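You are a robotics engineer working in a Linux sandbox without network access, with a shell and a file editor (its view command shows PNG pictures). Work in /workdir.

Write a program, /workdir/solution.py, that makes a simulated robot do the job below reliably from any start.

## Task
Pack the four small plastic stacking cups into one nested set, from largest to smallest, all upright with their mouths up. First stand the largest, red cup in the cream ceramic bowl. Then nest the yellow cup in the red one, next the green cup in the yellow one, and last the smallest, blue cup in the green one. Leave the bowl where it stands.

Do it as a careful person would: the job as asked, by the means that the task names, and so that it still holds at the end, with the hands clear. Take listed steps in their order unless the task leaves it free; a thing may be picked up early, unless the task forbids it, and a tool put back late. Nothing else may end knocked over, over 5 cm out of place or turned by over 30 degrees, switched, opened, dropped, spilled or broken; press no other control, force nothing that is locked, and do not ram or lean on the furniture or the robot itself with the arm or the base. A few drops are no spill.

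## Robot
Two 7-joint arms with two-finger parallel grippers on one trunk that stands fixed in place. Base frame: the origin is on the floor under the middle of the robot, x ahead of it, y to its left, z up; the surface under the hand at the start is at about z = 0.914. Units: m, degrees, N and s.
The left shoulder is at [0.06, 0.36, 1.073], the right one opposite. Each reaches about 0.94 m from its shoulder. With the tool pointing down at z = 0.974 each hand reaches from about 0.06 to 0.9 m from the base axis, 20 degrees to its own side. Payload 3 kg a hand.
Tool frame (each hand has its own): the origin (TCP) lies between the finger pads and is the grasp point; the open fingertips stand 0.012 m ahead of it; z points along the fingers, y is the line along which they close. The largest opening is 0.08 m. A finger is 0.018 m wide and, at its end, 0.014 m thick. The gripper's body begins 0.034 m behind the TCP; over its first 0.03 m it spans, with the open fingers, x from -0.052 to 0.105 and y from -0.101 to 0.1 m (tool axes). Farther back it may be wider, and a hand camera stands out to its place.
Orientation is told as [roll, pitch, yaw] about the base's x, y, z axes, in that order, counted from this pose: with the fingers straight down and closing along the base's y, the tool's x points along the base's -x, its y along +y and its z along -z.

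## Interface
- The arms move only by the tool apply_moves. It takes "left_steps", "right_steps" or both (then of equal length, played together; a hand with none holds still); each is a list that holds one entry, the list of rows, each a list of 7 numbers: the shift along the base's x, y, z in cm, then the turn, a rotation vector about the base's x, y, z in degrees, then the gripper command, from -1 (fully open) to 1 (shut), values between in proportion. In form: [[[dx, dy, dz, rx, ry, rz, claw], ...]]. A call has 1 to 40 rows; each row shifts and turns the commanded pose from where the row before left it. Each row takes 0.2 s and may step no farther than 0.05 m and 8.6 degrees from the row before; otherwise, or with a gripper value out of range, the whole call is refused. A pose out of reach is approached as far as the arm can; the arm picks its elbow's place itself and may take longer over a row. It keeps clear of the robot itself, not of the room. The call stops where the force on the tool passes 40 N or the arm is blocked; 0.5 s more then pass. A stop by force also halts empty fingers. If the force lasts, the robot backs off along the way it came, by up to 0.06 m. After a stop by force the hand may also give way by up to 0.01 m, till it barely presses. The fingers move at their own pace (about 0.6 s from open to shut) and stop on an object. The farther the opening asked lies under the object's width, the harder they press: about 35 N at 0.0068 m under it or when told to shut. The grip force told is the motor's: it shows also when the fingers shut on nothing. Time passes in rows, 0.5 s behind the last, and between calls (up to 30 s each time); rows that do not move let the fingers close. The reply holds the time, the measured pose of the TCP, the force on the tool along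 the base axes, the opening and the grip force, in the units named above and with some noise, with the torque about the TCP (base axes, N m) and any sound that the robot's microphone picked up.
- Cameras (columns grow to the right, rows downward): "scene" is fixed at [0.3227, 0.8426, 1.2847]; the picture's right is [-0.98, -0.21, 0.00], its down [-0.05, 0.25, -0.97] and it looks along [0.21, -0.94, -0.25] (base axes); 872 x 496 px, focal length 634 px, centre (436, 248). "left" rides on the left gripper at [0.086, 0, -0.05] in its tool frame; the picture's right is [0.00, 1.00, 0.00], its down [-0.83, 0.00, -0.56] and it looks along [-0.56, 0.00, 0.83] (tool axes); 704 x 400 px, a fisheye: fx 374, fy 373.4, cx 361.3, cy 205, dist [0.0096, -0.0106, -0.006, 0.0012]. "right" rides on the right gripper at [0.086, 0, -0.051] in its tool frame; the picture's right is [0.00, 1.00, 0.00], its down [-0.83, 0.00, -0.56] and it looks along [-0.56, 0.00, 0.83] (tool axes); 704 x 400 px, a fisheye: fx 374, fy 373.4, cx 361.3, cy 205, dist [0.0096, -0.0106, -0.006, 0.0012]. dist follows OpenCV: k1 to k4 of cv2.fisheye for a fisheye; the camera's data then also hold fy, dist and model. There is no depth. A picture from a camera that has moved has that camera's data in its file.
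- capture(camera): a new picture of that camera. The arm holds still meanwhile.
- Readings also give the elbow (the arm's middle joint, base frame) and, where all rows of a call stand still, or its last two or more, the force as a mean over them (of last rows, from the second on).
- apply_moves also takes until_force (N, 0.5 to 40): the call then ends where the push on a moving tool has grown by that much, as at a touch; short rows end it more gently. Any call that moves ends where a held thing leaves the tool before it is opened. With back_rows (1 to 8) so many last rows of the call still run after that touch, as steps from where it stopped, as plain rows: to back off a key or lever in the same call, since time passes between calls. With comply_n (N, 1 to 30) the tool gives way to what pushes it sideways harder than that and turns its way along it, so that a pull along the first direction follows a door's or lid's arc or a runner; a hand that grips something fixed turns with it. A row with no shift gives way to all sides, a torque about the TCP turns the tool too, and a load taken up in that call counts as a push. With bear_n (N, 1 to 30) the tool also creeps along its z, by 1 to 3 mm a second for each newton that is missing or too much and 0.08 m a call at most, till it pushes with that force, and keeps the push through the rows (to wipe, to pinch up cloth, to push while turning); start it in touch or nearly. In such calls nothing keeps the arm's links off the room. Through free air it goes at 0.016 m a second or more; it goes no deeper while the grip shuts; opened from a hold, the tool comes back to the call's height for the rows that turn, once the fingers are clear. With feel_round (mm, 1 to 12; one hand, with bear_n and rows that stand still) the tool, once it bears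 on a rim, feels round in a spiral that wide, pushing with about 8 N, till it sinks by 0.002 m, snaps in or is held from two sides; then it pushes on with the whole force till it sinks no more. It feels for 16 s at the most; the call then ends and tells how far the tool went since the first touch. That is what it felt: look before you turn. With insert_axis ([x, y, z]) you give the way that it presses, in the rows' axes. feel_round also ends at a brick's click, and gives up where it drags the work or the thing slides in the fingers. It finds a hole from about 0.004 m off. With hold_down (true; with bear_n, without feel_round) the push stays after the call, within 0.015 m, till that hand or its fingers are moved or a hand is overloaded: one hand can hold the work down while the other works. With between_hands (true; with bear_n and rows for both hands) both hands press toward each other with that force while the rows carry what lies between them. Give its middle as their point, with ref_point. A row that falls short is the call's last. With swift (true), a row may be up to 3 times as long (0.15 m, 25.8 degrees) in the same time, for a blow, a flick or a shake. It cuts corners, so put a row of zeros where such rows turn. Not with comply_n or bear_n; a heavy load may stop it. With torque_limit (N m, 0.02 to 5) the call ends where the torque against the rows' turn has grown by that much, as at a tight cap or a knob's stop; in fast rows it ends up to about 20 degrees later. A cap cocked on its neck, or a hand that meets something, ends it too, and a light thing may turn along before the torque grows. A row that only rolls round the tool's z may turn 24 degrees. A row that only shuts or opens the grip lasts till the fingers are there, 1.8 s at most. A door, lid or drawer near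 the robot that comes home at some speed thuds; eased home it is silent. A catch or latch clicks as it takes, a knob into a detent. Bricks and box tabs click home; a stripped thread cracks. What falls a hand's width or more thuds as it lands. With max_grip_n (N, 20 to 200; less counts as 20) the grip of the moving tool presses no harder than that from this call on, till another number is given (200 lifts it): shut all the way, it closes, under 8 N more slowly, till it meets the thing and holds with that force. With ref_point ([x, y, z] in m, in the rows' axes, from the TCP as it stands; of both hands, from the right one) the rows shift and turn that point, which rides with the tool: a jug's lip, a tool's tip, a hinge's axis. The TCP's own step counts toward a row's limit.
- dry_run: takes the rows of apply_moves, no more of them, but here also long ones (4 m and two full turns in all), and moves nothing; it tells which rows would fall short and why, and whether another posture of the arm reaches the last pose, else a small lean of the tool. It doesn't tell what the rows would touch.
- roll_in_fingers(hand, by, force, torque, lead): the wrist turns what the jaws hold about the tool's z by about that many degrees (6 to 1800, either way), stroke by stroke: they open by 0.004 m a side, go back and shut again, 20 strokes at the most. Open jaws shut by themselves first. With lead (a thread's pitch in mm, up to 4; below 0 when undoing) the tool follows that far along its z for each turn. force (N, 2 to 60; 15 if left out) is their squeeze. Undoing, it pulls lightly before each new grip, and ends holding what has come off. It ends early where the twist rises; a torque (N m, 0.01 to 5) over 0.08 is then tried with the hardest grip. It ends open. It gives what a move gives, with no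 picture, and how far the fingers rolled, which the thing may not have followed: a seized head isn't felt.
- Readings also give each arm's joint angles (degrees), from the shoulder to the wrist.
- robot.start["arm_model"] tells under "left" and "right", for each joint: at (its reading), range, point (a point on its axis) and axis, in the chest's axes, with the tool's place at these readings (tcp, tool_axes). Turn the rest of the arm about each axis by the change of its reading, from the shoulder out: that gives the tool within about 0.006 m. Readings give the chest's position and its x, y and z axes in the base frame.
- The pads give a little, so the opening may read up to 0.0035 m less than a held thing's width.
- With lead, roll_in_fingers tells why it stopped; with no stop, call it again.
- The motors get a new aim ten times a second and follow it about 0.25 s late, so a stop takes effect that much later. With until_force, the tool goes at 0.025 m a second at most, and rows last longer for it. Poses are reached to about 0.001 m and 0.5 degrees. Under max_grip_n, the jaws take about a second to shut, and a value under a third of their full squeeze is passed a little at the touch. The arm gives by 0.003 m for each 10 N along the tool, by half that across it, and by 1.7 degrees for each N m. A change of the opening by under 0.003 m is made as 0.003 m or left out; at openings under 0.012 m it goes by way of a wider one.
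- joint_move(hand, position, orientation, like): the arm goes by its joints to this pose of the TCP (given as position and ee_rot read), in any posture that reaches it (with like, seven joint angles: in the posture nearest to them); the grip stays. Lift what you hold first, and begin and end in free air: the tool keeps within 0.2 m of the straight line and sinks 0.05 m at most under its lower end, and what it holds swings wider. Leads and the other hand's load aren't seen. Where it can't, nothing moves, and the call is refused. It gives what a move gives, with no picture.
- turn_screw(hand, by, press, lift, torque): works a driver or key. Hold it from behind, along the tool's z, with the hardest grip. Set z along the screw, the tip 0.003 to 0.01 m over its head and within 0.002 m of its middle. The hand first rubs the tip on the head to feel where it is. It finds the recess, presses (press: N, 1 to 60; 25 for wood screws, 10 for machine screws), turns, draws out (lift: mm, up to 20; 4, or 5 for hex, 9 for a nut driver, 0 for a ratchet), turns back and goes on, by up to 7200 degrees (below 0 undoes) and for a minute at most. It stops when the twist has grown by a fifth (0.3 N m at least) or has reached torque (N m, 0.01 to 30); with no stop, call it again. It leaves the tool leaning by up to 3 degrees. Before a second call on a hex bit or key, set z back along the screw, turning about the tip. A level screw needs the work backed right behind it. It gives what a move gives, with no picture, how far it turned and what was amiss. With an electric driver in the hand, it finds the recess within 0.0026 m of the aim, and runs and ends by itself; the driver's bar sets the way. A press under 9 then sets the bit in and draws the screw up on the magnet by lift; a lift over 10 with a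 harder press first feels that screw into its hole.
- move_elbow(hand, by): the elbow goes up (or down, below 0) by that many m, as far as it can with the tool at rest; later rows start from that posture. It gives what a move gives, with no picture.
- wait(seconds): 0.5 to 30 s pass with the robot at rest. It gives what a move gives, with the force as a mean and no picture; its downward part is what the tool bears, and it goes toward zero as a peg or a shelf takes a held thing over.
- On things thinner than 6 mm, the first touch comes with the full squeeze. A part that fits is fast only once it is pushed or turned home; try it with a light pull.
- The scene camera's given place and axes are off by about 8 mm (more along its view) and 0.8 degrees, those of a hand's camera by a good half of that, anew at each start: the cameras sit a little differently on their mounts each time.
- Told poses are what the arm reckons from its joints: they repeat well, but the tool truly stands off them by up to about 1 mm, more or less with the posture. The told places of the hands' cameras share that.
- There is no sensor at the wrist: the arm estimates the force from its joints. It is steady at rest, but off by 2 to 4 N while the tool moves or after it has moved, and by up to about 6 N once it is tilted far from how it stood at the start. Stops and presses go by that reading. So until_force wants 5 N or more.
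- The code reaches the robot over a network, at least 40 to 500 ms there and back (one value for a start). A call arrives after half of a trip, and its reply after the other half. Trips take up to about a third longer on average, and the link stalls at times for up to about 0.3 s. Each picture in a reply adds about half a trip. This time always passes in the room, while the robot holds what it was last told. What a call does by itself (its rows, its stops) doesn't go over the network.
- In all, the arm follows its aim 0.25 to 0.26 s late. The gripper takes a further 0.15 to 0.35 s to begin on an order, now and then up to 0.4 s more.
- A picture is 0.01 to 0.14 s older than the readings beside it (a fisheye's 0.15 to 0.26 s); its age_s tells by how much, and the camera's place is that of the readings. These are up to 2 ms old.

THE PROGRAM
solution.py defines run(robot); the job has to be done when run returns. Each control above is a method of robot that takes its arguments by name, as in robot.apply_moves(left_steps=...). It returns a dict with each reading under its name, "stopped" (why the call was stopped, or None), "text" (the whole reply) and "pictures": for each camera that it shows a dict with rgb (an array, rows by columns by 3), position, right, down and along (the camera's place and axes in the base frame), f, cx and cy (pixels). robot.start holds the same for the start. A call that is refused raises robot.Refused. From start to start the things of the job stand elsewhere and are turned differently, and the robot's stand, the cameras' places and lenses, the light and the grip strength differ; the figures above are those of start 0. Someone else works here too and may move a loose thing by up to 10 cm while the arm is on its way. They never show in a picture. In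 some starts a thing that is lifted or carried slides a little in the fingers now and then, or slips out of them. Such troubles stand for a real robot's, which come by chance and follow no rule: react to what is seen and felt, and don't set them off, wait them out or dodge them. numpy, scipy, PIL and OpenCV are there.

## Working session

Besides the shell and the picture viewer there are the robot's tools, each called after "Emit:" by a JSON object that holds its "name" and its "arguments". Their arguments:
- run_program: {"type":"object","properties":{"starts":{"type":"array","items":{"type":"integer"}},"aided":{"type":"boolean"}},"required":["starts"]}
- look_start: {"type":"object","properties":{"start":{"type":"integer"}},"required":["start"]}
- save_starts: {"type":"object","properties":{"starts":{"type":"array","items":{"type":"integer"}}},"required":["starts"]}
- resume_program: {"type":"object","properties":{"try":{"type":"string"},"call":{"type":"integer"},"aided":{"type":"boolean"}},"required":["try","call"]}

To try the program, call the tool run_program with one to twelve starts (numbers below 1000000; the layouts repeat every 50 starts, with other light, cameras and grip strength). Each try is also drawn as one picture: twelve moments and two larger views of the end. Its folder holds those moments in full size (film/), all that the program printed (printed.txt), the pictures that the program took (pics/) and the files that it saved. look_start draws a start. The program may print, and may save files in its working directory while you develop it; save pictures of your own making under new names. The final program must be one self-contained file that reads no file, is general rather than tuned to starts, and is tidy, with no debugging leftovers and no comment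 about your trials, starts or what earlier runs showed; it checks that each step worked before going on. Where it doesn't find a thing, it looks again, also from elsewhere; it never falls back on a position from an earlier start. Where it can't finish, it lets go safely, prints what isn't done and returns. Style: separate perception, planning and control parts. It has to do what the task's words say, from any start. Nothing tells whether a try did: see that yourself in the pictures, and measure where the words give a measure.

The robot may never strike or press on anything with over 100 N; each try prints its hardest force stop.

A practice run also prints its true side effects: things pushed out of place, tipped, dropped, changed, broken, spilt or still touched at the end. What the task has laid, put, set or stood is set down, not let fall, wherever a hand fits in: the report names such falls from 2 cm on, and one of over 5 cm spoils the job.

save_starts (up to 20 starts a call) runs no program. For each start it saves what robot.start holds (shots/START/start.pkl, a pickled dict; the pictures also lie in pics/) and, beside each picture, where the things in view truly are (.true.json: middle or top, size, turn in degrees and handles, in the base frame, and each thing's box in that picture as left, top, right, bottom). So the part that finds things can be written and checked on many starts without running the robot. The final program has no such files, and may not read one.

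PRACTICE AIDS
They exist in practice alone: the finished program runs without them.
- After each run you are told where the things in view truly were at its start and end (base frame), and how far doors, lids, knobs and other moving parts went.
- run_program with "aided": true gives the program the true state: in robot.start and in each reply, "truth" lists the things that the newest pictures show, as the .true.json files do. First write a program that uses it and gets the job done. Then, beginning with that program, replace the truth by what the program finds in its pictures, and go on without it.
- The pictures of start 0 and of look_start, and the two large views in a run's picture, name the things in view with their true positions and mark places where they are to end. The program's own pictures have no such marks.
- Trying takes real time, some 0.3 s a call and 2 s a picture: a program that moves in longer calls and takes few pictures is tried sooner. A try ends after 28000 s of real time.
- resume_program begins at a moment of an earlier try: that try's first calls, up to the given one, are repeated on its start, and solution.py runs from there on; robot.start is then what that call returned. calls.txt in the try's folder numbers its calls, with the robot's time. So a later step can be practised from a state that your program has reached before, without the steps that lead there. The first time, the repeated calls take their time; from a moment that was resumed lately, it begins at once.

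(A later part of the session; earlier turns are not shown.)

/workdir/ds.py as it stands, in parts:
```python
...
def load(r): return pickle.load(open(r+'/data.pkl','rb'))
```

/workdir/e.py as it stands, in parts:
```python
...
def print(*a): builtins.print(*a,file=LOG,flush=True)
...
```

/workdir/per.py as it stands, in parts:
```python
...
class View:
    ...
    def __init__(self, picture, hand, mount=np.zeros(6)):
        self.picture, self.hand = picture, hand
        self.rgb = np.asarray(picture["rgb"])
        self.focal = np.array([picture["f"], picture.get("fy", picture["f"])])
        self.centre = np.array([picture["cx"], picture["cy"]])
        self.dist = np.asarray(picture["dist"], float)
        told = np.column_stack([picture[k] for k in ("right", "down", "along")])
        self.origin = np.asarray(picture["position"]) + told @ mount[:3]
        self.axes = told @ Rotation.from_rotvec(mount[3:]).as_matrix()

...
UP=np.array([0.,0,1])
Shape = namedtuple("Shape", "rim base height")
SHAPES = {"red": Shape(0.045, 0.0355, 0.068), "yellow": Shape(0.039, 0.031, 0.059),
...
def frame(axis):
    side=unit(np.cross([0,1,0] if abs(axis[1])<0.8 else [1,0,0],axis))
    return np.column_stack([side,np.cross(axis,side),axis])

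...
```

View /workdir/v/a.png

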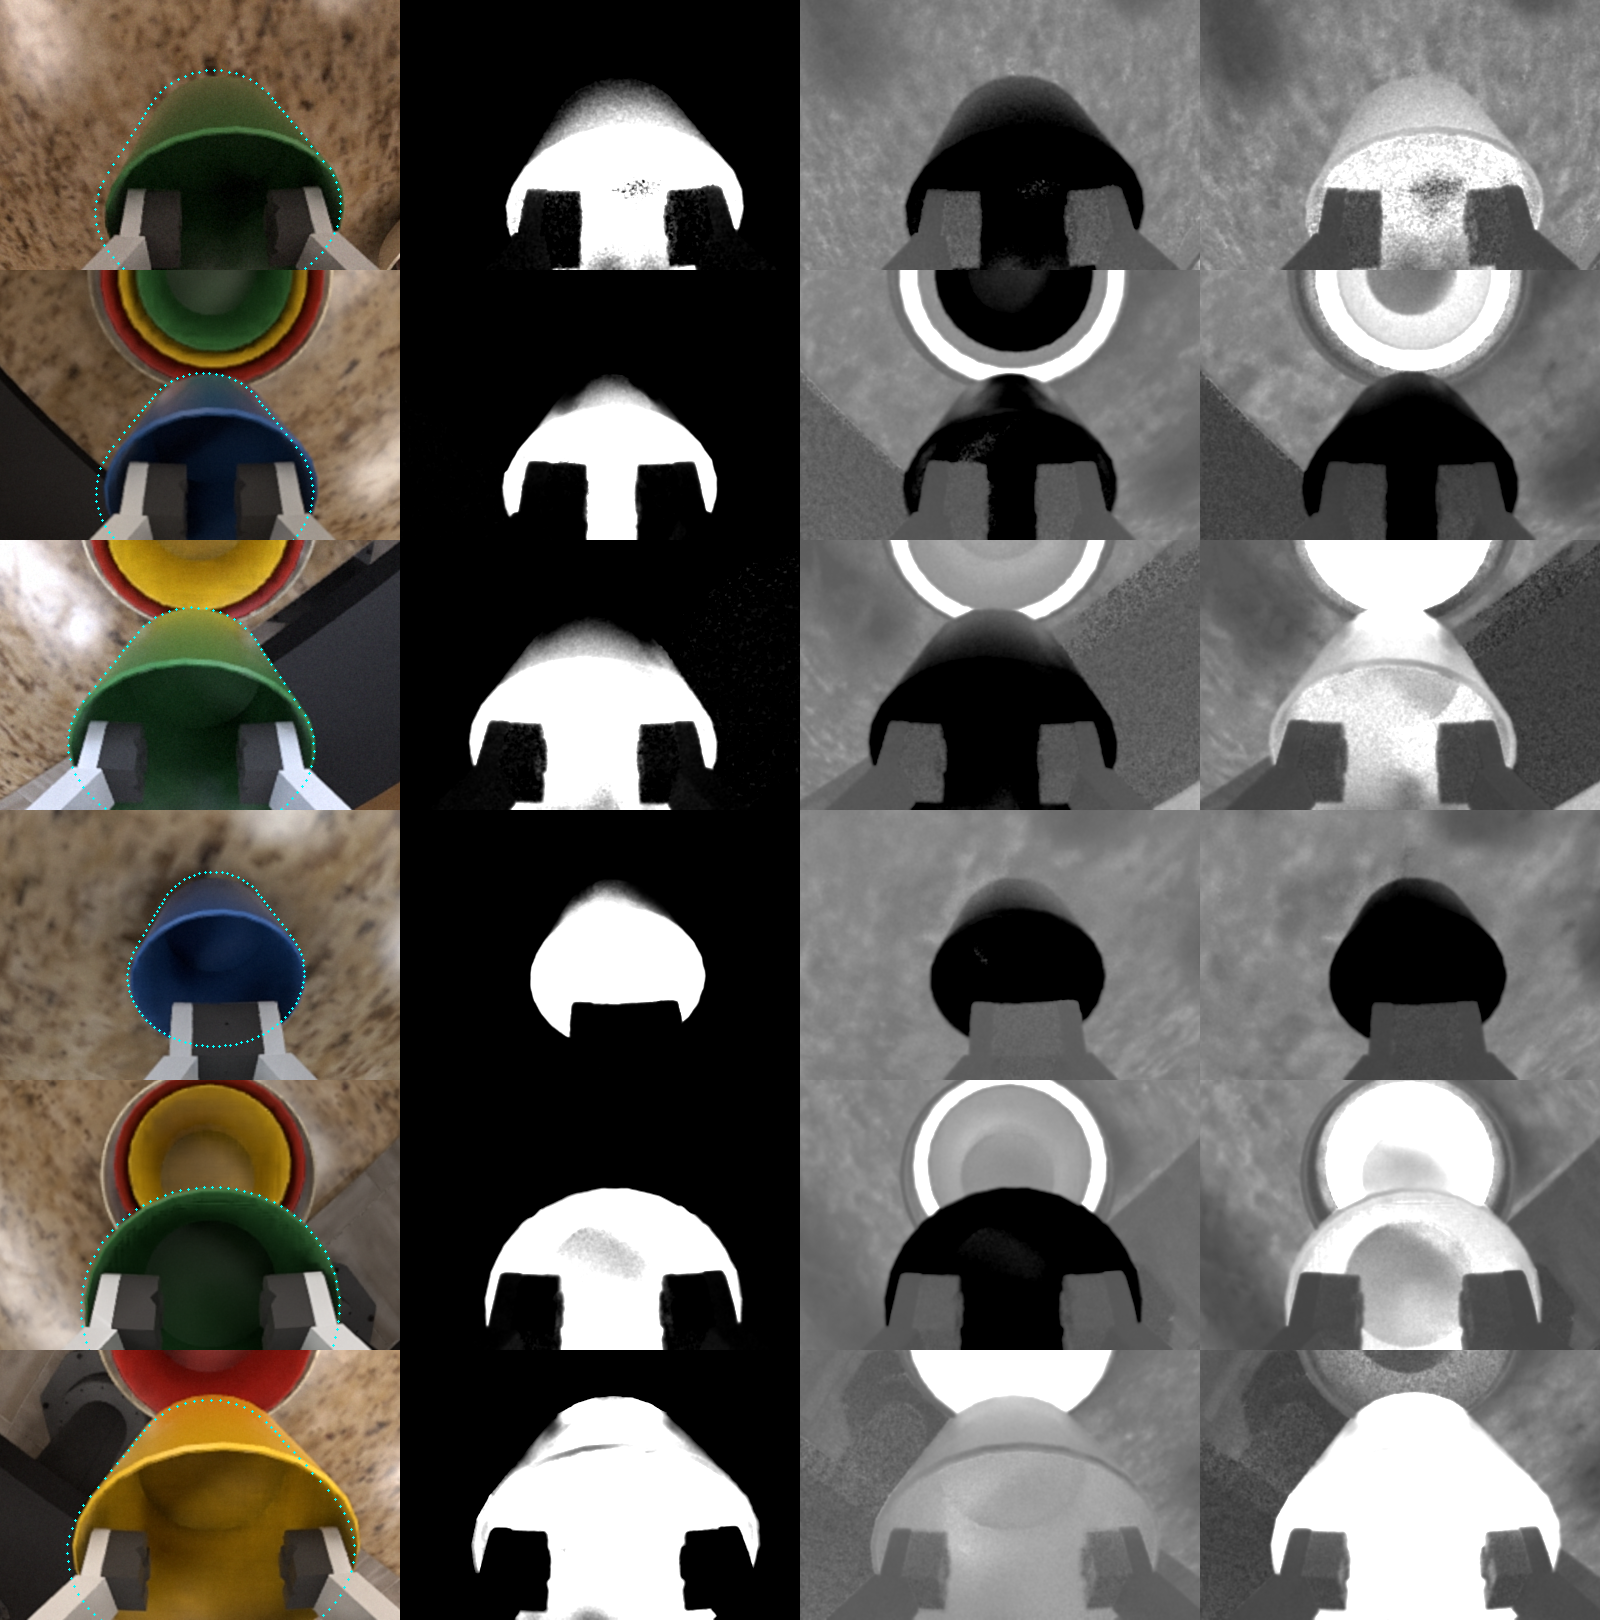

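```bash
cd /workdir && cp per.py per_old.py && cat > p1.py <<'EOF'
"""Nest four stacking cups, largest first, in a bowl.

A finger does not fit between the walls of two nested cups, so each cup is taken from
inside, by spreading the fingers in its mouth. That lets it be set right down.
Lengths are in metres and angles in degrees, in the robot's base frame.
"""
from collections import namedtuple

import cv2
import numpy as np
from scipy.optimize import least_squares
from scipy.signal import fftconvolve
from scipy.spatial.transform import Rotation

Shape = namedtuple("Shape", "rim base height")  # radius at the mouth, radius at the foot, height
Pose = namedtuple("Pose", "point axes")  # of a tool; the columns of axes are its x, y and z

TABLE = 0.914
UP = np.array([0.0, 0.0, 1.0])
CUPS = ("red", "yellow", "green", "blue")
SHAPES = {
    "bowl": Shape(0.0595, 0.030, 0.051),
    "red": Shape(0.045, 0.0355, 0.068),
    "yellow": Shape(0.039, 0.031, 0.059),
    "green": Shape(0.033, 0.026, 0.050),
    "blue": Shape(0.027, 0.0215, 0.041),
}
NESTED_FOOT = {"bowl": TABLE, "red": TABLE + 0.013, "yellow": TABLE + 0.0175,
               "green": TABLE + 0.021, "blue": TABLE + 0.025}
SIDES = {"left": 1, "right": -1}


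def unit(vector):
    return vector / np.linalg.norm(vector)


def at_height(point, z):
    return np.array([point[0], point[1], z])


def flat_gap(a, b):
    return float(np.linalg.norm((a - b)[:2]))


def frame_along(axis):
    """Three orthogonal columns of which the last is axis."""
    side = unit(np.cross([0, 1, 0] if abs(axis[1]) < 0.8 else [1, 0, 0], axis))
    return np.column_stack([side, np.cross(axis, side), axis])


# ---------------------------------------------------------------------------------------------
# Perception
# ---------------------------------------------------------------------------------------------

class Body(namedtuple("Body", "name foot axis score", defaults=(UP, 0.0))):
    """A cup or the bowl: the middle of its foot, its axis and how well a picture bears it out."""

    @property
    def mouth(self):
        return self.foot + SHAPES[self.name].height * self.axis

    @property
    def tilt(self):
        return float(np.degrees(np.arccos(np.clip(self.axis[2], -1, 1))))


class Camera:
    """A hand's fisheye camera at the place of one picture, corrected by its mounting error."""

    def __init__(self, picture, mount):
        self.size = np.array(np.shape(picture["rgb"])[1::-1])
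        self.focal = np.array([picture["f"], picture["fy"]])
        self.centre = np.array([picture["cx"], picture["cy"]])
        self.dist = np.asarray(picture["dist"], float)
        told = np.column_stack([picture[key] for key in ("right", "down", "along")])
        self.origin = np.asarray(picture["position"]) + told @ mount[:3]
        self.axes = told @ Rotation.from_rotvec(mount[3:]).as_matrix()

    def _bend(self, angle):
        k, square = self.dist, angle * angle
        return 1 + square * (k[0] + square * (k[1] + square * (k[2] + square * k[3])))

    def project(self, points):
        local = (points - self.origin) @ self.axes
        off = np.maximum(np.hypot(local[..., 0], local[..., 1]), 1e-9)
        angle = np.minimum(np.arctan2(off, local[..., 2]), 1.35)
        scale = angle * self._bend(angle) / off
        return local[..., :2] * scale[..., None] * self.focal + self.centre

    def on_level(self, pixels, z):
        """Where the rays through these pixels meet the level plane at height z."""
        flat = (pixels - self.centre) / self.focal
        bent = angle = np.maximum(np.hypot(flat[..., 0], flat[..., 1]), 1e-9)
        for _ in range(4):
            angle = bent / self._bend(angle)
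        rays = np.concatenate([flat * (np.sin(angle) / bent)[..., None], np.cos(angle)[..., None]], -1)
        rays = rays @ self.axes.T
        return self.origin + rays * ((z - self.origin[2]) / np.minimum(rays[..., 2], -1e-3))[..., None]


Shot = namedtuple("Shot", "hand picture tool opening")


def tones(rgb):
    """Per pixel: red over green, green over blue, and brightness, all as logarithms."""
    logs = np.log(cv2.GaussianBlur(np.asarray(rgb, np.float32), (0, 0), 0.8) + 6)
    return np.stack([logs[..., 0] - logs[..., 1], logs[..., 1] - logs[..., 2], logs.mean(2)], -1)


def ramp(values, zero, one):
    return np.clip((values - zero) / (one - zero), 0, 1)


def sample(image, pixels):
    pixels = pixels.astype(np.float32)
    return cv2.remap(image, pixels[..., 0], pixels[..., 1], cv2.INTER_LINEAR)


def level_grid(step, z):
    """Points that cover the part of the table which the arms can work on."""
    x, y = np.meshgrid(np.arange(0.15, 1.15, step), np.arange(-0.8, 0.8, step), indexing="ij")
    return np.stack([x, y, np.full_like(x, z)], -1)


class View(Camera):
    """A picture with its colours taken relative to the table's and the fingers masked out."""

    def __init__(self, shot, mount, table_tone):
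        super().__init__(shot.picture, mount)
        self.tone = (tones(shot.picture["rgb"]) - table_tone).astype(np.float32)
        self.clear = np.zeros(self.tone.shape[:2], np.float32)
        self.clear[3:-3, 3:-3] = 1
        for side in (-1, 1):
            for slices in (((0.014, 0.017), (-0.004, 0.018)), ((-0.004, 0.020), (-0.034, 0.055))):
                corners = np.array([(x, side * (shot.opening / 2 + y), z)
                                    for z, width in slices for y in (-0.003, width) for x in (-0.012, 0.012)])
                self.clear[self.area(shot.tool.point + corners @ shot.tool.axes.T)] = 0

    def area(self, points):
        """Mask of the convex region that these points span in the picture."""
        mask = np.zeros(self.clear.shape, np.uint8)
        corners = cv2.convexHull(self.project(points).astype(np.float32))
        cv2.fillConvexPoly(mask, np.round(corners).astype(np.int32), 1)
        return mask > 0

    def hide(self, body):
        """Disregard what this body covers."""
        covered = self.area(self.outline(body)).astype(np.uint8)
        self.clear[cv2.dilate(covered, np.ones((17, 17), np.uint8)) > 0] = 0

    def shows(self, pixels):
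        return sample(self.clear, pixels.reshape(-1, 1, 2)).ravel() > 0.99

    def likeness(self, name):
        """From 0 to 1 per pixel: how much it has this thing's colour."""
        warm, gold, light = np.moveaxis(self.tone, -1, 0)
        if name == "red":
            return ramp(warm, 0.15, 0.65) * ramp(gold - 0.2 * warm, 0.3, 0.1)
        if name == "yellow":
            return ramp(gold, 0.2, 0.8) * ramp(warm, 0.45, 0.33) * ramp(warm, -0.25, -0.1)
        if name == "green":
            return ramp(warm, -0.15, -0.5) * ramp(gold + 0.4 * warm, -0.45, -0.25)
        if name == "blue":
            return ramp(gold, -0.25, -0.55) * ramp(warm, -0.05, -0.25)
        return ramp(gold, -0.02, -0.12) * ramp(light, -0.15, 0.15) * ramp(abs(warm + 0.12), 0.2, 0.1)

    def outline(self, body, count=96):
        """Evenly spaced points on the body that form its outline here (of the bowl: its rim)."""
        shape = SHAPES[body.name]
        turn = np.linspace(0, 2 * np.pi, 48, endpoint=False)
        ring = np.column_stack([np.cos(turn), np.sin(turn), 0 * turn]) @ frame_along(body.axis).T
        points = body.mouth + shape.rim * ring
        if body.name != "bowl":
            points = np.vstack([points, body.foot + shape.base * ring])
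        seen = (points - self.origin) @ frame_along(unit(points.mean(0) - self.origin))
        flat = seen[:, :2] / np.maximum(seen[:, 2:], 1e-3)
        hull = cv2.convexHull(flat.astype(np.float32), returnPoints=False).ravel()
        hull = np.append(hull, hull[0])
        way = np.append(0, np.cumsum(np.linalg.norm(np.diff(flat[hull], axis=0), axis=1)))
        even = np.linspace(0, way[-1], count, endpoint=False)
        return np.column_stack([np.interp(even, way, points[hull, k]) for k in range(3)])


def match_table(shots, step=0.001, half=20, search=18, stride=30):
    """Pixels that show the same speckles of the table, for each pair of shots that overlap."""
    grid = level_grid(step, TABLE)
    views = [View(shot, np.zeros(6), 0) for shot in shots]
    textures, valid = [], []
    for view in views:
        pixels = view.project(grid)
        grey = sample(np.ascontiguousarray(view.tone[..., 2]), pixels)
        fine = cv2.GaussianBlur(grey, (0, 0), 1) - cv2.GaussianBlur(grey, (0, 0), 5)
        steep = np.linalg.norm((grid - view.origin)[..., :2], axis=-1) < 1.1 * (view.origin[2] - TABLE)
        textures.append(np.clip(fine, -0.15, 0.15))
        valid.append(cv2.erode((steep & (sample(view.clear, pixels) > 0.99)).astype(np.uint8),
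                               np.ones((2 * half + 1,) * 2, np.uint8)))
    wide, matches = half + search, []
    for a, b in zip(*np.triu_indices(len(views), 1)):
        pairs = []
        for i, j in np.argwhere((valid[a] & valid[b])[wide:-wide:stride, wide:-wide:stride]) * stride + wide:
            score = cv2.matchTemplate(textures[b][i - wide:i + wide + 1, j - wide:j + wide + 1],
                                      textures[a][i - half:i + half + 1, j - half:j + half + 1],
                                      cv2.TM_CCOEFF_NORMED)
            k, m = np.unravel_index(score.argmax(), score.shape)
            if score[k, m] > 0.6 and min(k, m) > 0 and max(k, m) < 2 * search:
                between = [0.5 * (low - high) / min(low - 2 * top + high, -1e-6)
                           for low, top, high in (score[k - 1:k + 2, m], score[k, m - 1:m + 2])]
                shift = (np.array([k, m]) - search + between) * step
                pairs.append((grid[i, j], grid[i, j] + np.append(shift, 0)))
        if pairs:
            here, there = np.swapaxes(pairs, 0, 1)
            matches.append(((shots[a], views[a].project(here)), (shots[b], views[b].project(there))))
    return matches


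class Eyes:
    """Both hand cameras, calibrated on overlapping shots of the speckled table."""

    def __init__(self, shots):
        self.table_tone = {
            hand: np.median([tones(shot.picture["rgb"])[20:280:4, 150:550:4] for shot in shots
                             if shot.hand == hand], axis=(0, 1, 2)) for hand in SIDES}
        matches = match_table(shots)
        likely = np.tile([0.004] * 3 + [0.008] * 3, 2)

        def misfits(guess, scale):
            mounts = dict(zip(SIDES, guess.reshape(2, 6)))
            gaps = []
            for match in matches:
                here, there = (Camera(shot.picture, mounts[shot.hand]).on_level(pixels, TABLE)
                               for shot, pixels in match)
                gaps.append((here - there)[:, :2].ravel() / scale)
            return np.concatenate(gaps + [0.5 * guess / likely])

        guess = np.zeros(12)
        for scale in (0.003, 0.0007):
            guess = least_squares(misfits, guess, loss="cauchy", x_scale=likely, args=(scale,)).x
        self.mounts = dict(zip(SIDES, guess.reshape(2, 6)))

    def view(self, shot):
        return View(shot, self.mounts[shot.hand], self.table_tone[shot.hand])


def find_edges(view, likeness, pixels, reach):
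    """Search across an outline for where the thing's colour ends."""
    along = np.roll(pixels, -1, 0) - np.roll(pixels, 1, 0)
    normals = np.column_stack([along[:, 1], -along[:, 0]])
    normals /= np.maximum(np.linalg.norm(normals, axis=1, keepdims=True), 1e-6)
    normals *= np.sign(np.sum(normals * (pixels - pixels.mean(0))))
    probes = pixels[:, None] + np.arange(-reach - 3, reach + 3.1, 0.5)[:, None] * normals[:, None]
    kernel = np.array([[1, 2, 3, 4, 4, 3, 0, -3, -4, -4, -3, -2, -1]], np.float32) / 17
    ending = cv2.filter2D(sample(likeness, probes), -1, kernel)
    change = np.linalg.norm(cv2.filter2D(sample(view.tone, probes), -1, kernel) * [1, 1, 0.25], axis=-1)
    strength = ((ending + 0.5 * np.tanh(change / 0.25)) * (sample(view.clear, probes) > 0.99))[:, 6:-6]
    best = strength.argmax(1)
    spots = probes[np.arange(len(pixels)), best + 6]
    visible = view.shows(pixels)
    found = visible & (strength.max(1) > 0.25) & view.shows(spots + 2 * normals)
    return spots, normals, found, visible


# How far a fit may move a body: x, y and z of its mouth, and its turn about them in radians.
STANDING = np.array([1, 1, 0, 0, 0, 0])
STACKED = np.array([1, 1, 0.01, 0, 0, 0])
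HELD = np.array([0.004, 0.004, 0.004, 0.1, 0.1, 0])


def fit_outline(view, body, freedom=STANDING):
    """Move a body till its outline lies on the picture's edges; the score tells how well it does."""
    likeness, free = view.likeness(body.name), freedom > 0
    start, height = body, SHAPES[body.name].height

    def moved(change, points):
        full = np.zeros(6)
        full[free] = change
        return Rotation.from_rotvec(full[3:]).apply(points - start.mouth) + start.mouth + full[:3]

    change = np.zeros(free.sum())
    radius = np.ptp(view.project(view.outline(body)), axis=0).mean() / 2
    for share in (0.4, 0.25, 0.12, 0.05):
        points = view.outline(body)
        spots, normals, found, visible = find_edges(view, likeness, view.project(points), max(3, int(share * radius)))
        if found.sum() < 12:
            return body._replace(score=0.0)
        local = (points - body.mouth) @ Rotation.align_vectors([start.axis], [body.axis])[0].as_matrix().T

        def misfits(change):
            across = np.sum((view.project(moved(change, start.mouth + local)) - spots) * normals, axis=1)
            return np.concatenate([across[found], change / freedom[free]])

        change = least_squares(misfits, change, loss="cauchy", f_scale=max(1, share * radius / 5),
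                               x_scale=np.minimum(freedom[free], 0.05)).x
        foot, mouth = moved(change, np.array([start.foot, start.mouth]))
        body = Body(body.name, foot, (mouth - foot) / height)
    on_edge = np.sum(abs(misfits(change)[:found.sum()]) < 1.2 + 0.015 * radius)
    inner = view.area(view.outline(body)) & (view.clear > 0)
    filled = likeness[inner].mean() if inner.any() else 0.0
    return body._replace(score=float(on_edge / max(visible.sum(), 0.5 * len(visible)) * ramp(filled, 0.1, 0.5)))


def colour_patches(view, name):
    """The convex hulls, in pixels, of the larger patches of a cup's colour."""
    mask = ((view.likeness(name) > 0.5) & (view.clear > 0)).astype(np.uint8)
    mask = cv2.morphologyEx(mask, cv2.MORPH_OPEN, np.ones((3, 3), np.uint8))
    contours, _ = cv2.findContours(mask, cv2.RETR_EXTERNAL, cv2.CHAIN_APPROX_SIMPLE)
    hulls = sorted((cv2.convexHull(contour) for contour in contours), key=cv2.contourArea, reverse=True)
    return [hull for hull in hulls[:6] if cv2.contourArea(hull) > 150]


def overlap(view, body, hull):
    """How nearly a patch and a body's outline cover the same pixels, from 0 to 1."""
    patch = cv2.fillConvexPoly(np.zeros(view.clear.shape, np.uint8), hull, 1) > 0
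    model, clear = view.area(view.outline(body)), view.clear > 0
    return np.sum(patch & model & clear) / max(np.sum((patch | model) & clear), 1)


def within_work_area(point):
    return 0.15 < point[0] < 1.15 and abs(point[1]) < 0.8


def find_cups(view, name):
    """Everything in a view that has this cup's colour, size and shape, standing on the table."""
    cups = []
    for hull in colour_patches(view, name):
        moments = cv2.moments(hull)
        middle = np.array([moments["m10"], moments["m01"]]) / moments["m00"]
        guess = Body(name, at_height(view.on_level(middle, TABLE + 0.7 * SHAPES[name].height), TABLE))
        if within_work_area(guess.foot) and overlap(view, guess, hull) > 0.3:
            cup = fit_outline(view, guess)
            cups.append(cup._replace(score=cup.score * ramp(overlap(view, cup, hull), 0.5, 0.85)))
    return cups


def find_bowls(view, step=0.002):
    """Places where a sharp circle of the bowl's size, at its rim's height, encloses a pale area."""
    shape = SHAPES["bowl"]
    grid = level_grid(step, TABLE + shape.height)
    pixels = view.project(grid)
    clear = (sample(view.clear, pixels) > 0.99).astype(np.float32)
    pale = sample(view.likeness("bowl"), pixels)
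    shade = sample(view.tone[..., 2] - 2 * view.tone[..., 1], pixels)
    slope = (cv2.Sobel(shade, -1, 0, 1) + 1j * cv2.Sobel(shade, -1, 1, 0)) / 8
    doubled = slope ** 2 / (abs(slope) ** 2 + 0.03 ** 2)
    span = np.arange(-34, 35) * step
    offset = span[:, None] + 1j * span
    disc = (abs(offset) < shape.rim - 0.006).astype(float)
    ring = np.exp(-0.5 * ((abs(offset) - shape.rim + 0.001) / 0.002) ** 2)

    def mean_under(image, weights, kernel):
        seen = np.maximum(fftconvolve(clear, weights, "same"), 0.5 * weights.sum())
        return fftconvolve(image * clear, kernel, "same").real / seen

    score = (mean_under(pale, disc, disc) ** 2
             * mean_under(doubled, ring, ring * np.exp(-2j * np.angle(offset))))
    bowls = []
    for _ in range(2):
        i, j = np.unravel_index(score.argmax(), score.shape)
        if score[i, j] > 0.1:
            bowl = fit_outline(view, Body("bowl", at_height(grid[i, j], TABLE)))
            bowls.append(bowl._replace(score=bowl.score * ramp(score[i, j], 0.1, 0.45)))
        score[np.linalg.norm(grid - grid[i, j], axis=-1) < shape.rim] = 0
    return bowls


def find_all(view, name):
    return find_bowls(view) if name == "bowl" else find_cups(view, name)
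EOF
cat > t7.py <<'EOF'
from p1 import *; from ds import *; import sys,time
np.set_printoptions(precision=3,suppress=True,linewidth=200)
R0=np.diag([-1.,1,-1])
def shot(x): return Shot(x['hand'],x['cam'],Pose(np.array(x['pos']),Rotation.from_euler('xyz',x['rot'],degrees=True).as_matrix()@R0),x['w'])
def true(x,n): t=x['truth'][n]; return np.array([*t['centre'][:2],t['foot_top_z'][0]])
if __name__=='__main__':
 EY={}
 for r in RUNS:
  d=load(r); E=EY[r]=Eyes([shot(x) for x in d[:6]]); t=time.time()
  V=[E.view(shot(x)) for x in d[:6]]
  print(r)
  for n in SHAPES:
    out=[];bad=[]
    for i,v in enumerate(V):
      for b in find_all(v,n):
        e=flat_gap(b.foot,true(d[5],n))
        if e<0.02: out.append('%d:%.2f/%.0f'%(i,b.score,e*1e3))
        elif b.score>0.05: bad.append('%d:%.2f%s'%(i,b.score,b.foot[:2]))
    print('   ',n.ljust(7),true(d[5],n)[:2],*out,'  FALSE' if bad else '',*bad)
 print(time.time()-t)
 pickle.dump({r:(e.mounts,e.table_tone) for r,e in EY.items()},open('eyes.pkl','wb'))
EOF
python3 t7.py
```

```text
runs/008_start13
    bowl    [0.813 0.04 ] 0:1.00/3 1:1.00/2 2:0.86/0 3:1.00/3 4:0.90/0 5:0.99/2   FALSE 0:0.11[0.388 0.408] 1:0.41[ 0.801 -0.633] 2:0.40[0.271 0.362] 3:0.58[ 0.268 -0.361] 4:0.05[0.735 0.408] 5:0.22[ 0.836 -0.613]
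    red     [0.633 0.067] 0:0.93/2 1:0.67/5 2:0.56/3 3:0.60/4 4:0.93/1 5:0.59/3 
    yellow  [ 0.58  -0.284] 0:0.66/2 1:0.88/1 2:1.00/4 3:1.00/2 5:0.97/1 
    green   [ 0.929 -0.106] 0:0.81/5 3:0.48/6 
    blue    [ 0.938 -0.328] 1:0.30/8 3:0.42/4 
runs/008_start19
    bowl    [0.507 0.008] 0:0.62/5 2:0.86/1 3:0.98/2 4:1.00/2 5:0.98/2   FALSE 0:0.19[ 0.623 -0.004] 1:0.16[ 0.639 -0.055] 1:0.06[ 0.598 -0.538] 2:0.39[0.267 0.36 ] 3:0.60[ 0.271 -0.364] 4:0.09[ 0.844 -0.05 ] 5:0.09[ 0.8   -0.566]
    red     [0.748 0.318] 0:0.94/1 2:0.94/2 3:1.00/10 4:1.00/1 
    yellow  [ 0.595 -0.367] 1:0.89/2 2:0.81/7 5:0.96/3 
    green   [0.963 0.154] 0:0.49/6 1:0.47/8 2:0.38/4 
    blue    [ 0.775 -0.139] 0:0.33/5 1:0.43/1 2:0.35/5 3:0.49/1 4:0.68/6 5:0.75/1 
runs/008_start20
    bowl    [0.42  0.033] 0:0.69/2 2:0.99/4 3:0.98/3   FALSE 0:0.08[ 0.377 -0.069] 1:0.24[ 0.518 -0.381] 1:0.10[0.576 0.065] 2:0.30[ 1.119 -0.01 ] 3:0.56[ 0.265 -0.362] 4:0.08[ 0.713 -0.059] 4:0.06[0.791 0.429] 5:0.07[ 0.649 -0.515]
    red     [0.341 0.188] 2:0.97/1 4:0.77/2 
    yellow  [ 0.433 -0.266] 2:0.78/1 3:0.95/3 4:0.88/2 5:0.70/3 
    green   [0.572 0.205] 0:0.58/1 1:0.48/5 2:0.71/2 3:0.40/7 4:0.64/3 5:0.49/7 
    blue    [0.722 0.135] 0:0.34/7 1:0.45/6 2:0.52/2 3:0.37/7 4:0.75/2 5:0.41/5 
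runs/009_start12
    bowl    [0.444 0.055] 1:0.64/2 2:1.00/3 3:0.99/6 5:0.98/3   FALSE 0:0.28[1.154 0.46 ] 0:0.21[1.157 0.369] 1:0.22[ 1.11 -0.45] 2:0.43[ 1.12 -0.01] 3:0.65[ 0.27  -0.362] 4:0.06[0.789 0.432] 4:0.09[ 0.769 -0.032] 5:0.13[ 0.774 -0.042]
    red     [0.444 0.186] 1:0.59/2 2:0.99/4 3:0.46/6 4:0.87/3 5:0.77/3 
    yellow  [ 0.661 -0.215] 0:0.84/3 1:0.55/4 2:0.73/5 3:0.89/1 5:0.99/1 
    green   [0.646 0.206] 0:0.73/1 1:0.44/4 2:0.73/1 3:0.38/4 4:0.78/1 5:0.55/5   FALSE 1:0.15[ 0.965 -0.722]
    blue    [ 0.856 -0.053] 0:0.32/7 1:0.35/2 2:0.53/10 3:0.44/4 4:0.32/5 5:0.30/5 
runs/009_start14
    bowl    [0.38  0.097] 0:0.50/2 2:1.00/3   FALSE 0:0.24[0.392 0.406] 1:0.07[ 0.65  -0.518] 1:0.06[0.645 0.02 ] 2:0.43[ 1.109 -0.008] 3:0.62[ 0.266 -0.362] 3:0.16[0.221 0.127] 5:0.13[ 0.809 -0.05 ] 5:0.07[ 0.657 -0.525]
    red     [0.488 0.382] 0:0.96/2 4:0.83/2 
    yellow  [ 0.441 -0.303] 2:0.95/5 3:0.92/2 4:0.90/5 5:0.97/4 
    green   [0.795 0.182] 0:0.35/6 1:0.52/5 2:0.53/1 3:0.67/8 4:1.00/1 5:0.63/6   FALSE 1:0.10[ 1.002 -0.638]
    blue    [ 0.73  -0.007] 0:0.41/5 1:0.54/1 2:0.43/4 3:0.46/3 4:0.46/3 5:0.60/1 
runs/009_start15
    bowl    [ 0.668 -0.011] 0:1.00/1 1:1.00/2 2:0.50/1 3:1.00/2 4:0.75/0 5:1.00/2   FALSE 0:0.13[0.948 0.751] 2:0.36[0.264 0.363] 3:0.56[ 0.265 -0.36 ] 4:0.08[0.719 0.404] 5:0.16[ 0.782 -0.072]
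    red     [0.514 0.246] 0:0.96/1 2:0.98/1 3:0.95/6 4:1.00/2 5:0.95/6 
    yellow  [ 0.502 -0.372] 1:0.99/2 5:0.84/4 
    green   [0.696 0.189] 0:0.48/1 1:0.52/3 2:0.68/1 3:0.49/4 4:0.92/0 5:0.77/6 
    blue    [ 0.763 -0.336] 0:0.26/7 1:0.36/3 2:0.69/12 3:0.82/3 5:1.00/2 
runs/009_start16
    bowl    [0.418 0.111] 0:0.50/3 2:0.99/3 4:0.56/2 5:1.00/0   FALSE 1:0.17[0.972 0.038] 1:0.10[0.555 0.078] 2:0.33[0.269 0.365] 3:0.72[ 0.262 -0.366] 3:0.14[ 0.706 -0.103] 4:0.25[ 0.852 -0.038] 5:0.07[ 0.777 -0.041]
    red     [0.418 0.373] 0:0.99/1 2:0.77/3 4:0.91/6 5:0.94/9 
    yellow  [ 0.667 -0.199] 0:0.81/4 1:0.90/1 2:0.77/3 3:0.88/1 5:0.94/1 
    green   [0.607 0.269] 0:0.47/1 1:0.75/6 2:1.00/2 3:0.63/7 4:0.75/1 5:0.75/9   FALSE 1:0.10[ 1.171 -0.82 ] 1:0.07[ 0.983 -0.664] 3:0.08[ 1.015 -0.376] 5:0.18[ 0.879 -0.61 ]
    blue    [ 0.786 -0.122] 0:0.26/4 1:0.44/1 2:0.33/5 3:0.55/3 4:0.65/6 5:0.74/0 
runs/009_start17
    bowl    [ 0.799 -0.017] 0:1.00/1 1:1.00/0 2:0.88/1 3:1.00/2 4:0.50/3 5:0.97/2   FALSE 0:0.32[ 0.8   -0.585] 1:0.20[ 0.92  -0.478] 2:0.38[0.269 0.357] 3:0.58[ 0.272 -0.365] 5:0.10[ 0.793 -0.616]
    red     [0.543 0.039] 0:0.99/0 1:0.98/2 2:0.77/3 3:0.85/3 4:0.89/2 5:0.98/1 
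    yellow  [ 0.544 -0.335] 0:0.57/3 1:0.78/2 2:1.00/6 3:1.00/2 5:0.74/2 
    green   [0.872 0.162] 0:0.44/5 1:0.50/7 2:0.33/4 5:0.69/5 
    blue    [ 0.891 -0.428] 0:0.29/7 1:0.37/8 
runs/009_start18
    bowl    [ 0.558 -0.008] 0:0.74/2 1:0.78/2 2:0.85/2 3:0.85/2 4:0.98/1 5:0.81/1   FALSE 0:0.09[ 0.547 -0.1  ] 1:0.17[ 0.54  -0.403] 2:0.37[0.264 0.363] 3:0.60[ 0.268 -0.367] 4:0.22[ 0.868 -0.048] 5:0.15[ 0.738 -0.523]
    red     [0.74  0.361] 0:0.69/2 1:0.80/5 2:0.77/3 3:0.67/9 4:1.00/2 
    yellow  [ 0.699 -0.189] 0:0.62/3 1:0.60/3 2:0.76/4 3:0.71/1 5:1.00/1 
    green   [0.88 0.16] 0:0.46/5 2:0.36/2 5:0.73/6 
    blue    [ 0.803 -0.119] 0:0.29/6 1:0.18/7 2:0.47/7 3:0.31/5 4:0.38/4 5:0.70/1 
runs/009_start21
    bowl    [ 0.58  -0.049] 0:0.58/2 1:0.79/1 2:0.95/2 3:1.00/2 4:1.00/2 5:1.00/2   FALSE 0:0.23[ 0.772 -0.38 ] 1:0.08[ 0.759 -0.435] 2:0.42[0.263 0.36 ] 3:0.60[ 0.27  -0.362] 4:0.12[0.426 0.766] 5:0.09[ 0.793 -0.433]
    red     [0.567 0.134] 0:0.78/1 2:0.98/2 3:0.67/3 4:0.94/2 5:0.76/2 
    yellow  [ 0.747 -0.258] 0:0.78/6 1:0.58/2 2:1.00/6 3:0.85/2 5:1.00/1 
    green   [0.786 0.329] 0:0.37/4 2:0.71/3 3:0.69/7 4:1.00/2 
    blue    [ 0.794 -0.032] 0:0.37/7 1:0.42/4 2:0.29/5 3:0.41/4 4:0.31/4 5:0.58/1 
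runs/009_start22
    bowl    [ 0.595 -0.087] 0:0.82/2 1:0.48/1 2:0.94/1 3:0.88/1 4:1.00/0 5:0.99/0   FALSE 0:0.13[0.547 0.271] 1:0.19[ 1.136 -0.128] 2:0.38[0.266 0.364] 3:0.58[ 0.265 -0.359] 5:0.19[ 0.732 -0.52 ]
    red     [0.549 0.069] 0:0.98/1 1:0.79/3 2:0.76/2 3:0.64/4 4:0.78/3 5:0.70/4 
    yellow  [ 0.559 -0.314] 0:0.49/3 1:1.00/3 2:1.00/7 3:0.98/2 5:0.86/2 
    green   [ 0.832 -0.077] 0:0.23/6 1:0.32/5 3:0.39/3 4:0.31/4 5:0.35/4 
    blue    [ 0.749 -0.165] 0:0.37/6 1:0.34/5 2:0.30/7 3:0.49/3 4:0.54/8 5:0.82/2 
runs/009_start23
    bowl    [0.539 0.137] 0:0.71/2 1:1.00/1 2:0.99/1 3:1.00/4 4:0.99/2 5:0.99/2   FALSE 0:0.09[ 0.624 -0.058] 1:0.30[0.409 0.094] 2:0.37[0.267 0.364] 3:0.58[ 0.264 -0.361] 4:0.17[ 0.708 -0.067] 5:0.11[ 0.658 -0.62 ]
    red     [0.406 0.357] 2:0.98/1 4:0.98/3 5:0.93/11 
    yellow  [ 0.523 -0.359] 1:0.58/3 2:0.81/7 5:0.90/4 
    green   [0.688 0.194] 0:0.63/0 1:0.48/6 2:0.71/1 3:0.40/7 4:1.00/1 5:0.63/6 
    blue    [ 0.837 -0.164] 0:0.31/8 1:0.36/8 3:0.41/3 5:0.49/3 
runs/009_start24
    bowl    [0.546 0.006] 0:0.65/2 1:1.00/1 2:0.76/3 3:0.86/0 4:0.98/2 5:0.98/0   FALSE 0:0.08[0.55  0.353] 1:0.36[ 0.785 -0.597] 2:0.37[0.273 0.365] 3:0.60[ 0.266 -0.362] 4:0.17[ 0.873 -0.048] 5:0.13[ 0.832 -0.571]
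    red     [0.663 0.298] 0:0.97/2 1:0.86/8 2:0.98/1 3:1.00/9 4:1.00/1 
    yellow  [ 0.73 -0.3 ] 0:0.67/4 1:0.61/2 2:0.91/3 3:0.82/3 5:1.00/2 
    green   [ 0.789 -0.082] 0:0.37/4 1:0.57/6 2:0.60/6 3:0.44/4 4:0.33/3 5:0.60/1 
    blue    [ 0.935 -0.363] 0:0.23/7 1:0.27/6 3:0.56/4 
runs/009_start5
    bowl    [ 0.772 -0.085] 0:0.97/2 1:0.99/2 2:0.95/2 3:0.99/1 4:0.65/2 5:0.68/2   FALSE 0:0.18[ 0.54  -0.221] 2:0.35[0.266 0.366] 3:0.50[ 0.262 -0.363] 4:0.10[ 0.839 -0.06 ] 5:0.22[ 0.736 -0.536]
    red     [ 0.594 -0.118] 0:0.85/1 1:1.00/2 2:1.00/5 3:0.98/2 4:0.97/2 5:0.97/1 
    yellow  [ 0.646 -0.531] 0:0.89/3 1:0.64/2 5:0.88/4 
    green   [0.761 0.148] 0:0.33/5 1:0.64/7 2:0.63/1 3:0.45/6 4:0.80/1 5:0.49/4 
    blue    [ 0.904 -0.238] 1:0.44/5 3:0.42/2 
runs/009_start9
    bowl    [0.423 0.051] 2:0.86/3 3:0.98/1 5:0.44/2   FALSE 0:0.12[ 0.597 -0.068] 1:0.18[ 0.558 -0.434] 1:0.05[ 0.658 -0.541] 2:0.39[0.266 0.364] 3:0.56[ 0.263 -0.363] 4:0.07[ 0.84  -0.051] 5:0.07[ 0.707 -0.575]
    red     [0.575 0.075] 0:0.95/1 1:0.93/3 2:0.64/2 3:0.96/4 4:0.92/3 5:0.92/4 
    yellow  [ 0.663 -0.293] 1:0.58/1 2:0.80/6 3:1.00/3 5:1.00/2   FALSE 0:0.17[ 0.65  -0.277]
    green   [0.691 0.267] 0:0.49/2 1:0.59/6 2:0.82/1 3:0.47/8 4:1.00/1   FALSE 1:0.09[ 0.982 -0.76 ]
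    blue    [ 0.768 -0.124] 0:0.35/5 1:0.39/3 2:0.31/5 3:0.47/3 4:0.35/4 5:0.74/2 
1.225987195968628
```

```bash
cd /workdir && cat > t8.py <<'EOF'
from t7 import *
EY=pickle.load(open('eyes.pkl','rb'))
def view(r,x): return View(shot(x),EY[r][0][x['hand']],EY[r][1][x['hand']])
if __name__=='__main__':
  T=[]
  for r,i,n in (('runs/009_start22',0,'green'),('runs/009_start22',4,'green'),('runs/009_start18',1,'blue'),('runs/009_start24',1,'blue'),('runs/009_start21',4,'blue'),('runs/009_start9',0,'yellow'),('runs/009_start12',3,'red'),('runs/009_start14',0,'green')):
    d=load(r); v=view(r,d[i]); b=Body(n,true(d[5],n)); px=v.project(v.outline(b,40)); c=px.mean(0)
    A=np.array([[4,0,200-4*c[0]],[0,4,200-4*c[1]]])
    g=lambda a:np.repeat((np.clip(a,0,1)*255).astype(np.uint8)[...,None],3,2)
    ims=[cv2.warpAffine(a,A,(400,400)) for a in (d[i]['cam']['rgb'][...,::-1].copy(),g(v.likeness(n)))]
    for u in px: cv2.circle(ims[1],tuple((u*4+A[:,2]).astype(int).tolist()),2,(0,0,255),-1)
    T.append(np.hstack(ims))
    t=v.tone[v.area(v.outline(b))]; print(n,np.percentile(t,[10,30,50,70,90],axis=0).T)
  cv2.imwrite('v/a.png',np.vstack([np.hstack(T[i:i+2]) for i in range(0,8,2)]))
EOF
python3 t8.py
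```

```text
green [[-0.852 -0.774 -0.484 -0.314 -0.121]
 [ 0.134  0.264  0.349  0.398  0.459]
 [-1.429 -1.131 -0.999 -0.817 -0.459]]
green [[-0.858 -0.775 -0.59  -0.429 -0.166]
 [ 0.038  0.292  0.364  0.41   0.454]
 [-1.299 -1.071 -0.925 -0.746 -0.215]]
blue [[-0.787 -0.623 -0.332 -0.223 -0.066]
 [-0.789 -0.717 -0.485 -0.359 -0.173]
 [-1.314 -1.008 -0.853 -0.592 -0.243]]
blue [[-0.642 -0.433 -0.353 -0.247 -0.069]
 [-0.738 -0.601 -0.513 -0.434 -0.187]
 [-1.068 -0.866 -0.739 -0.543 -0.111]]
blue [[-0.796 -0.673 -0.435 -0.279 -0.134]
 [-0.805 -0.751 -0.614 -0.486 -0.263]
 [-1.313 -1.023 -0.845 -0.661 -0.036]]
yellow [[ 0.055  0.106  0.128  0.143  0.159]
 [ 0.258  0.807  1.082  1.204  1.278]
 [-0.948 -0.732 -0.57  -0.429 -0.143]]
red [[-0.036  0.619  0.868  0.989  1.118]
 [-0.173 -0.106 -0.037  0.022  0.1  ]
 [-1.108 -0.936 -0.772 -0.488  0.173]]
green [[-0.821 -0.756 -0.495 -0.363 -0.149]
 [ 0.131  0.258  0.324  0.359  0.394]
 [-1.325 -1.08  -0.929 -0.741 -0.423]]
```

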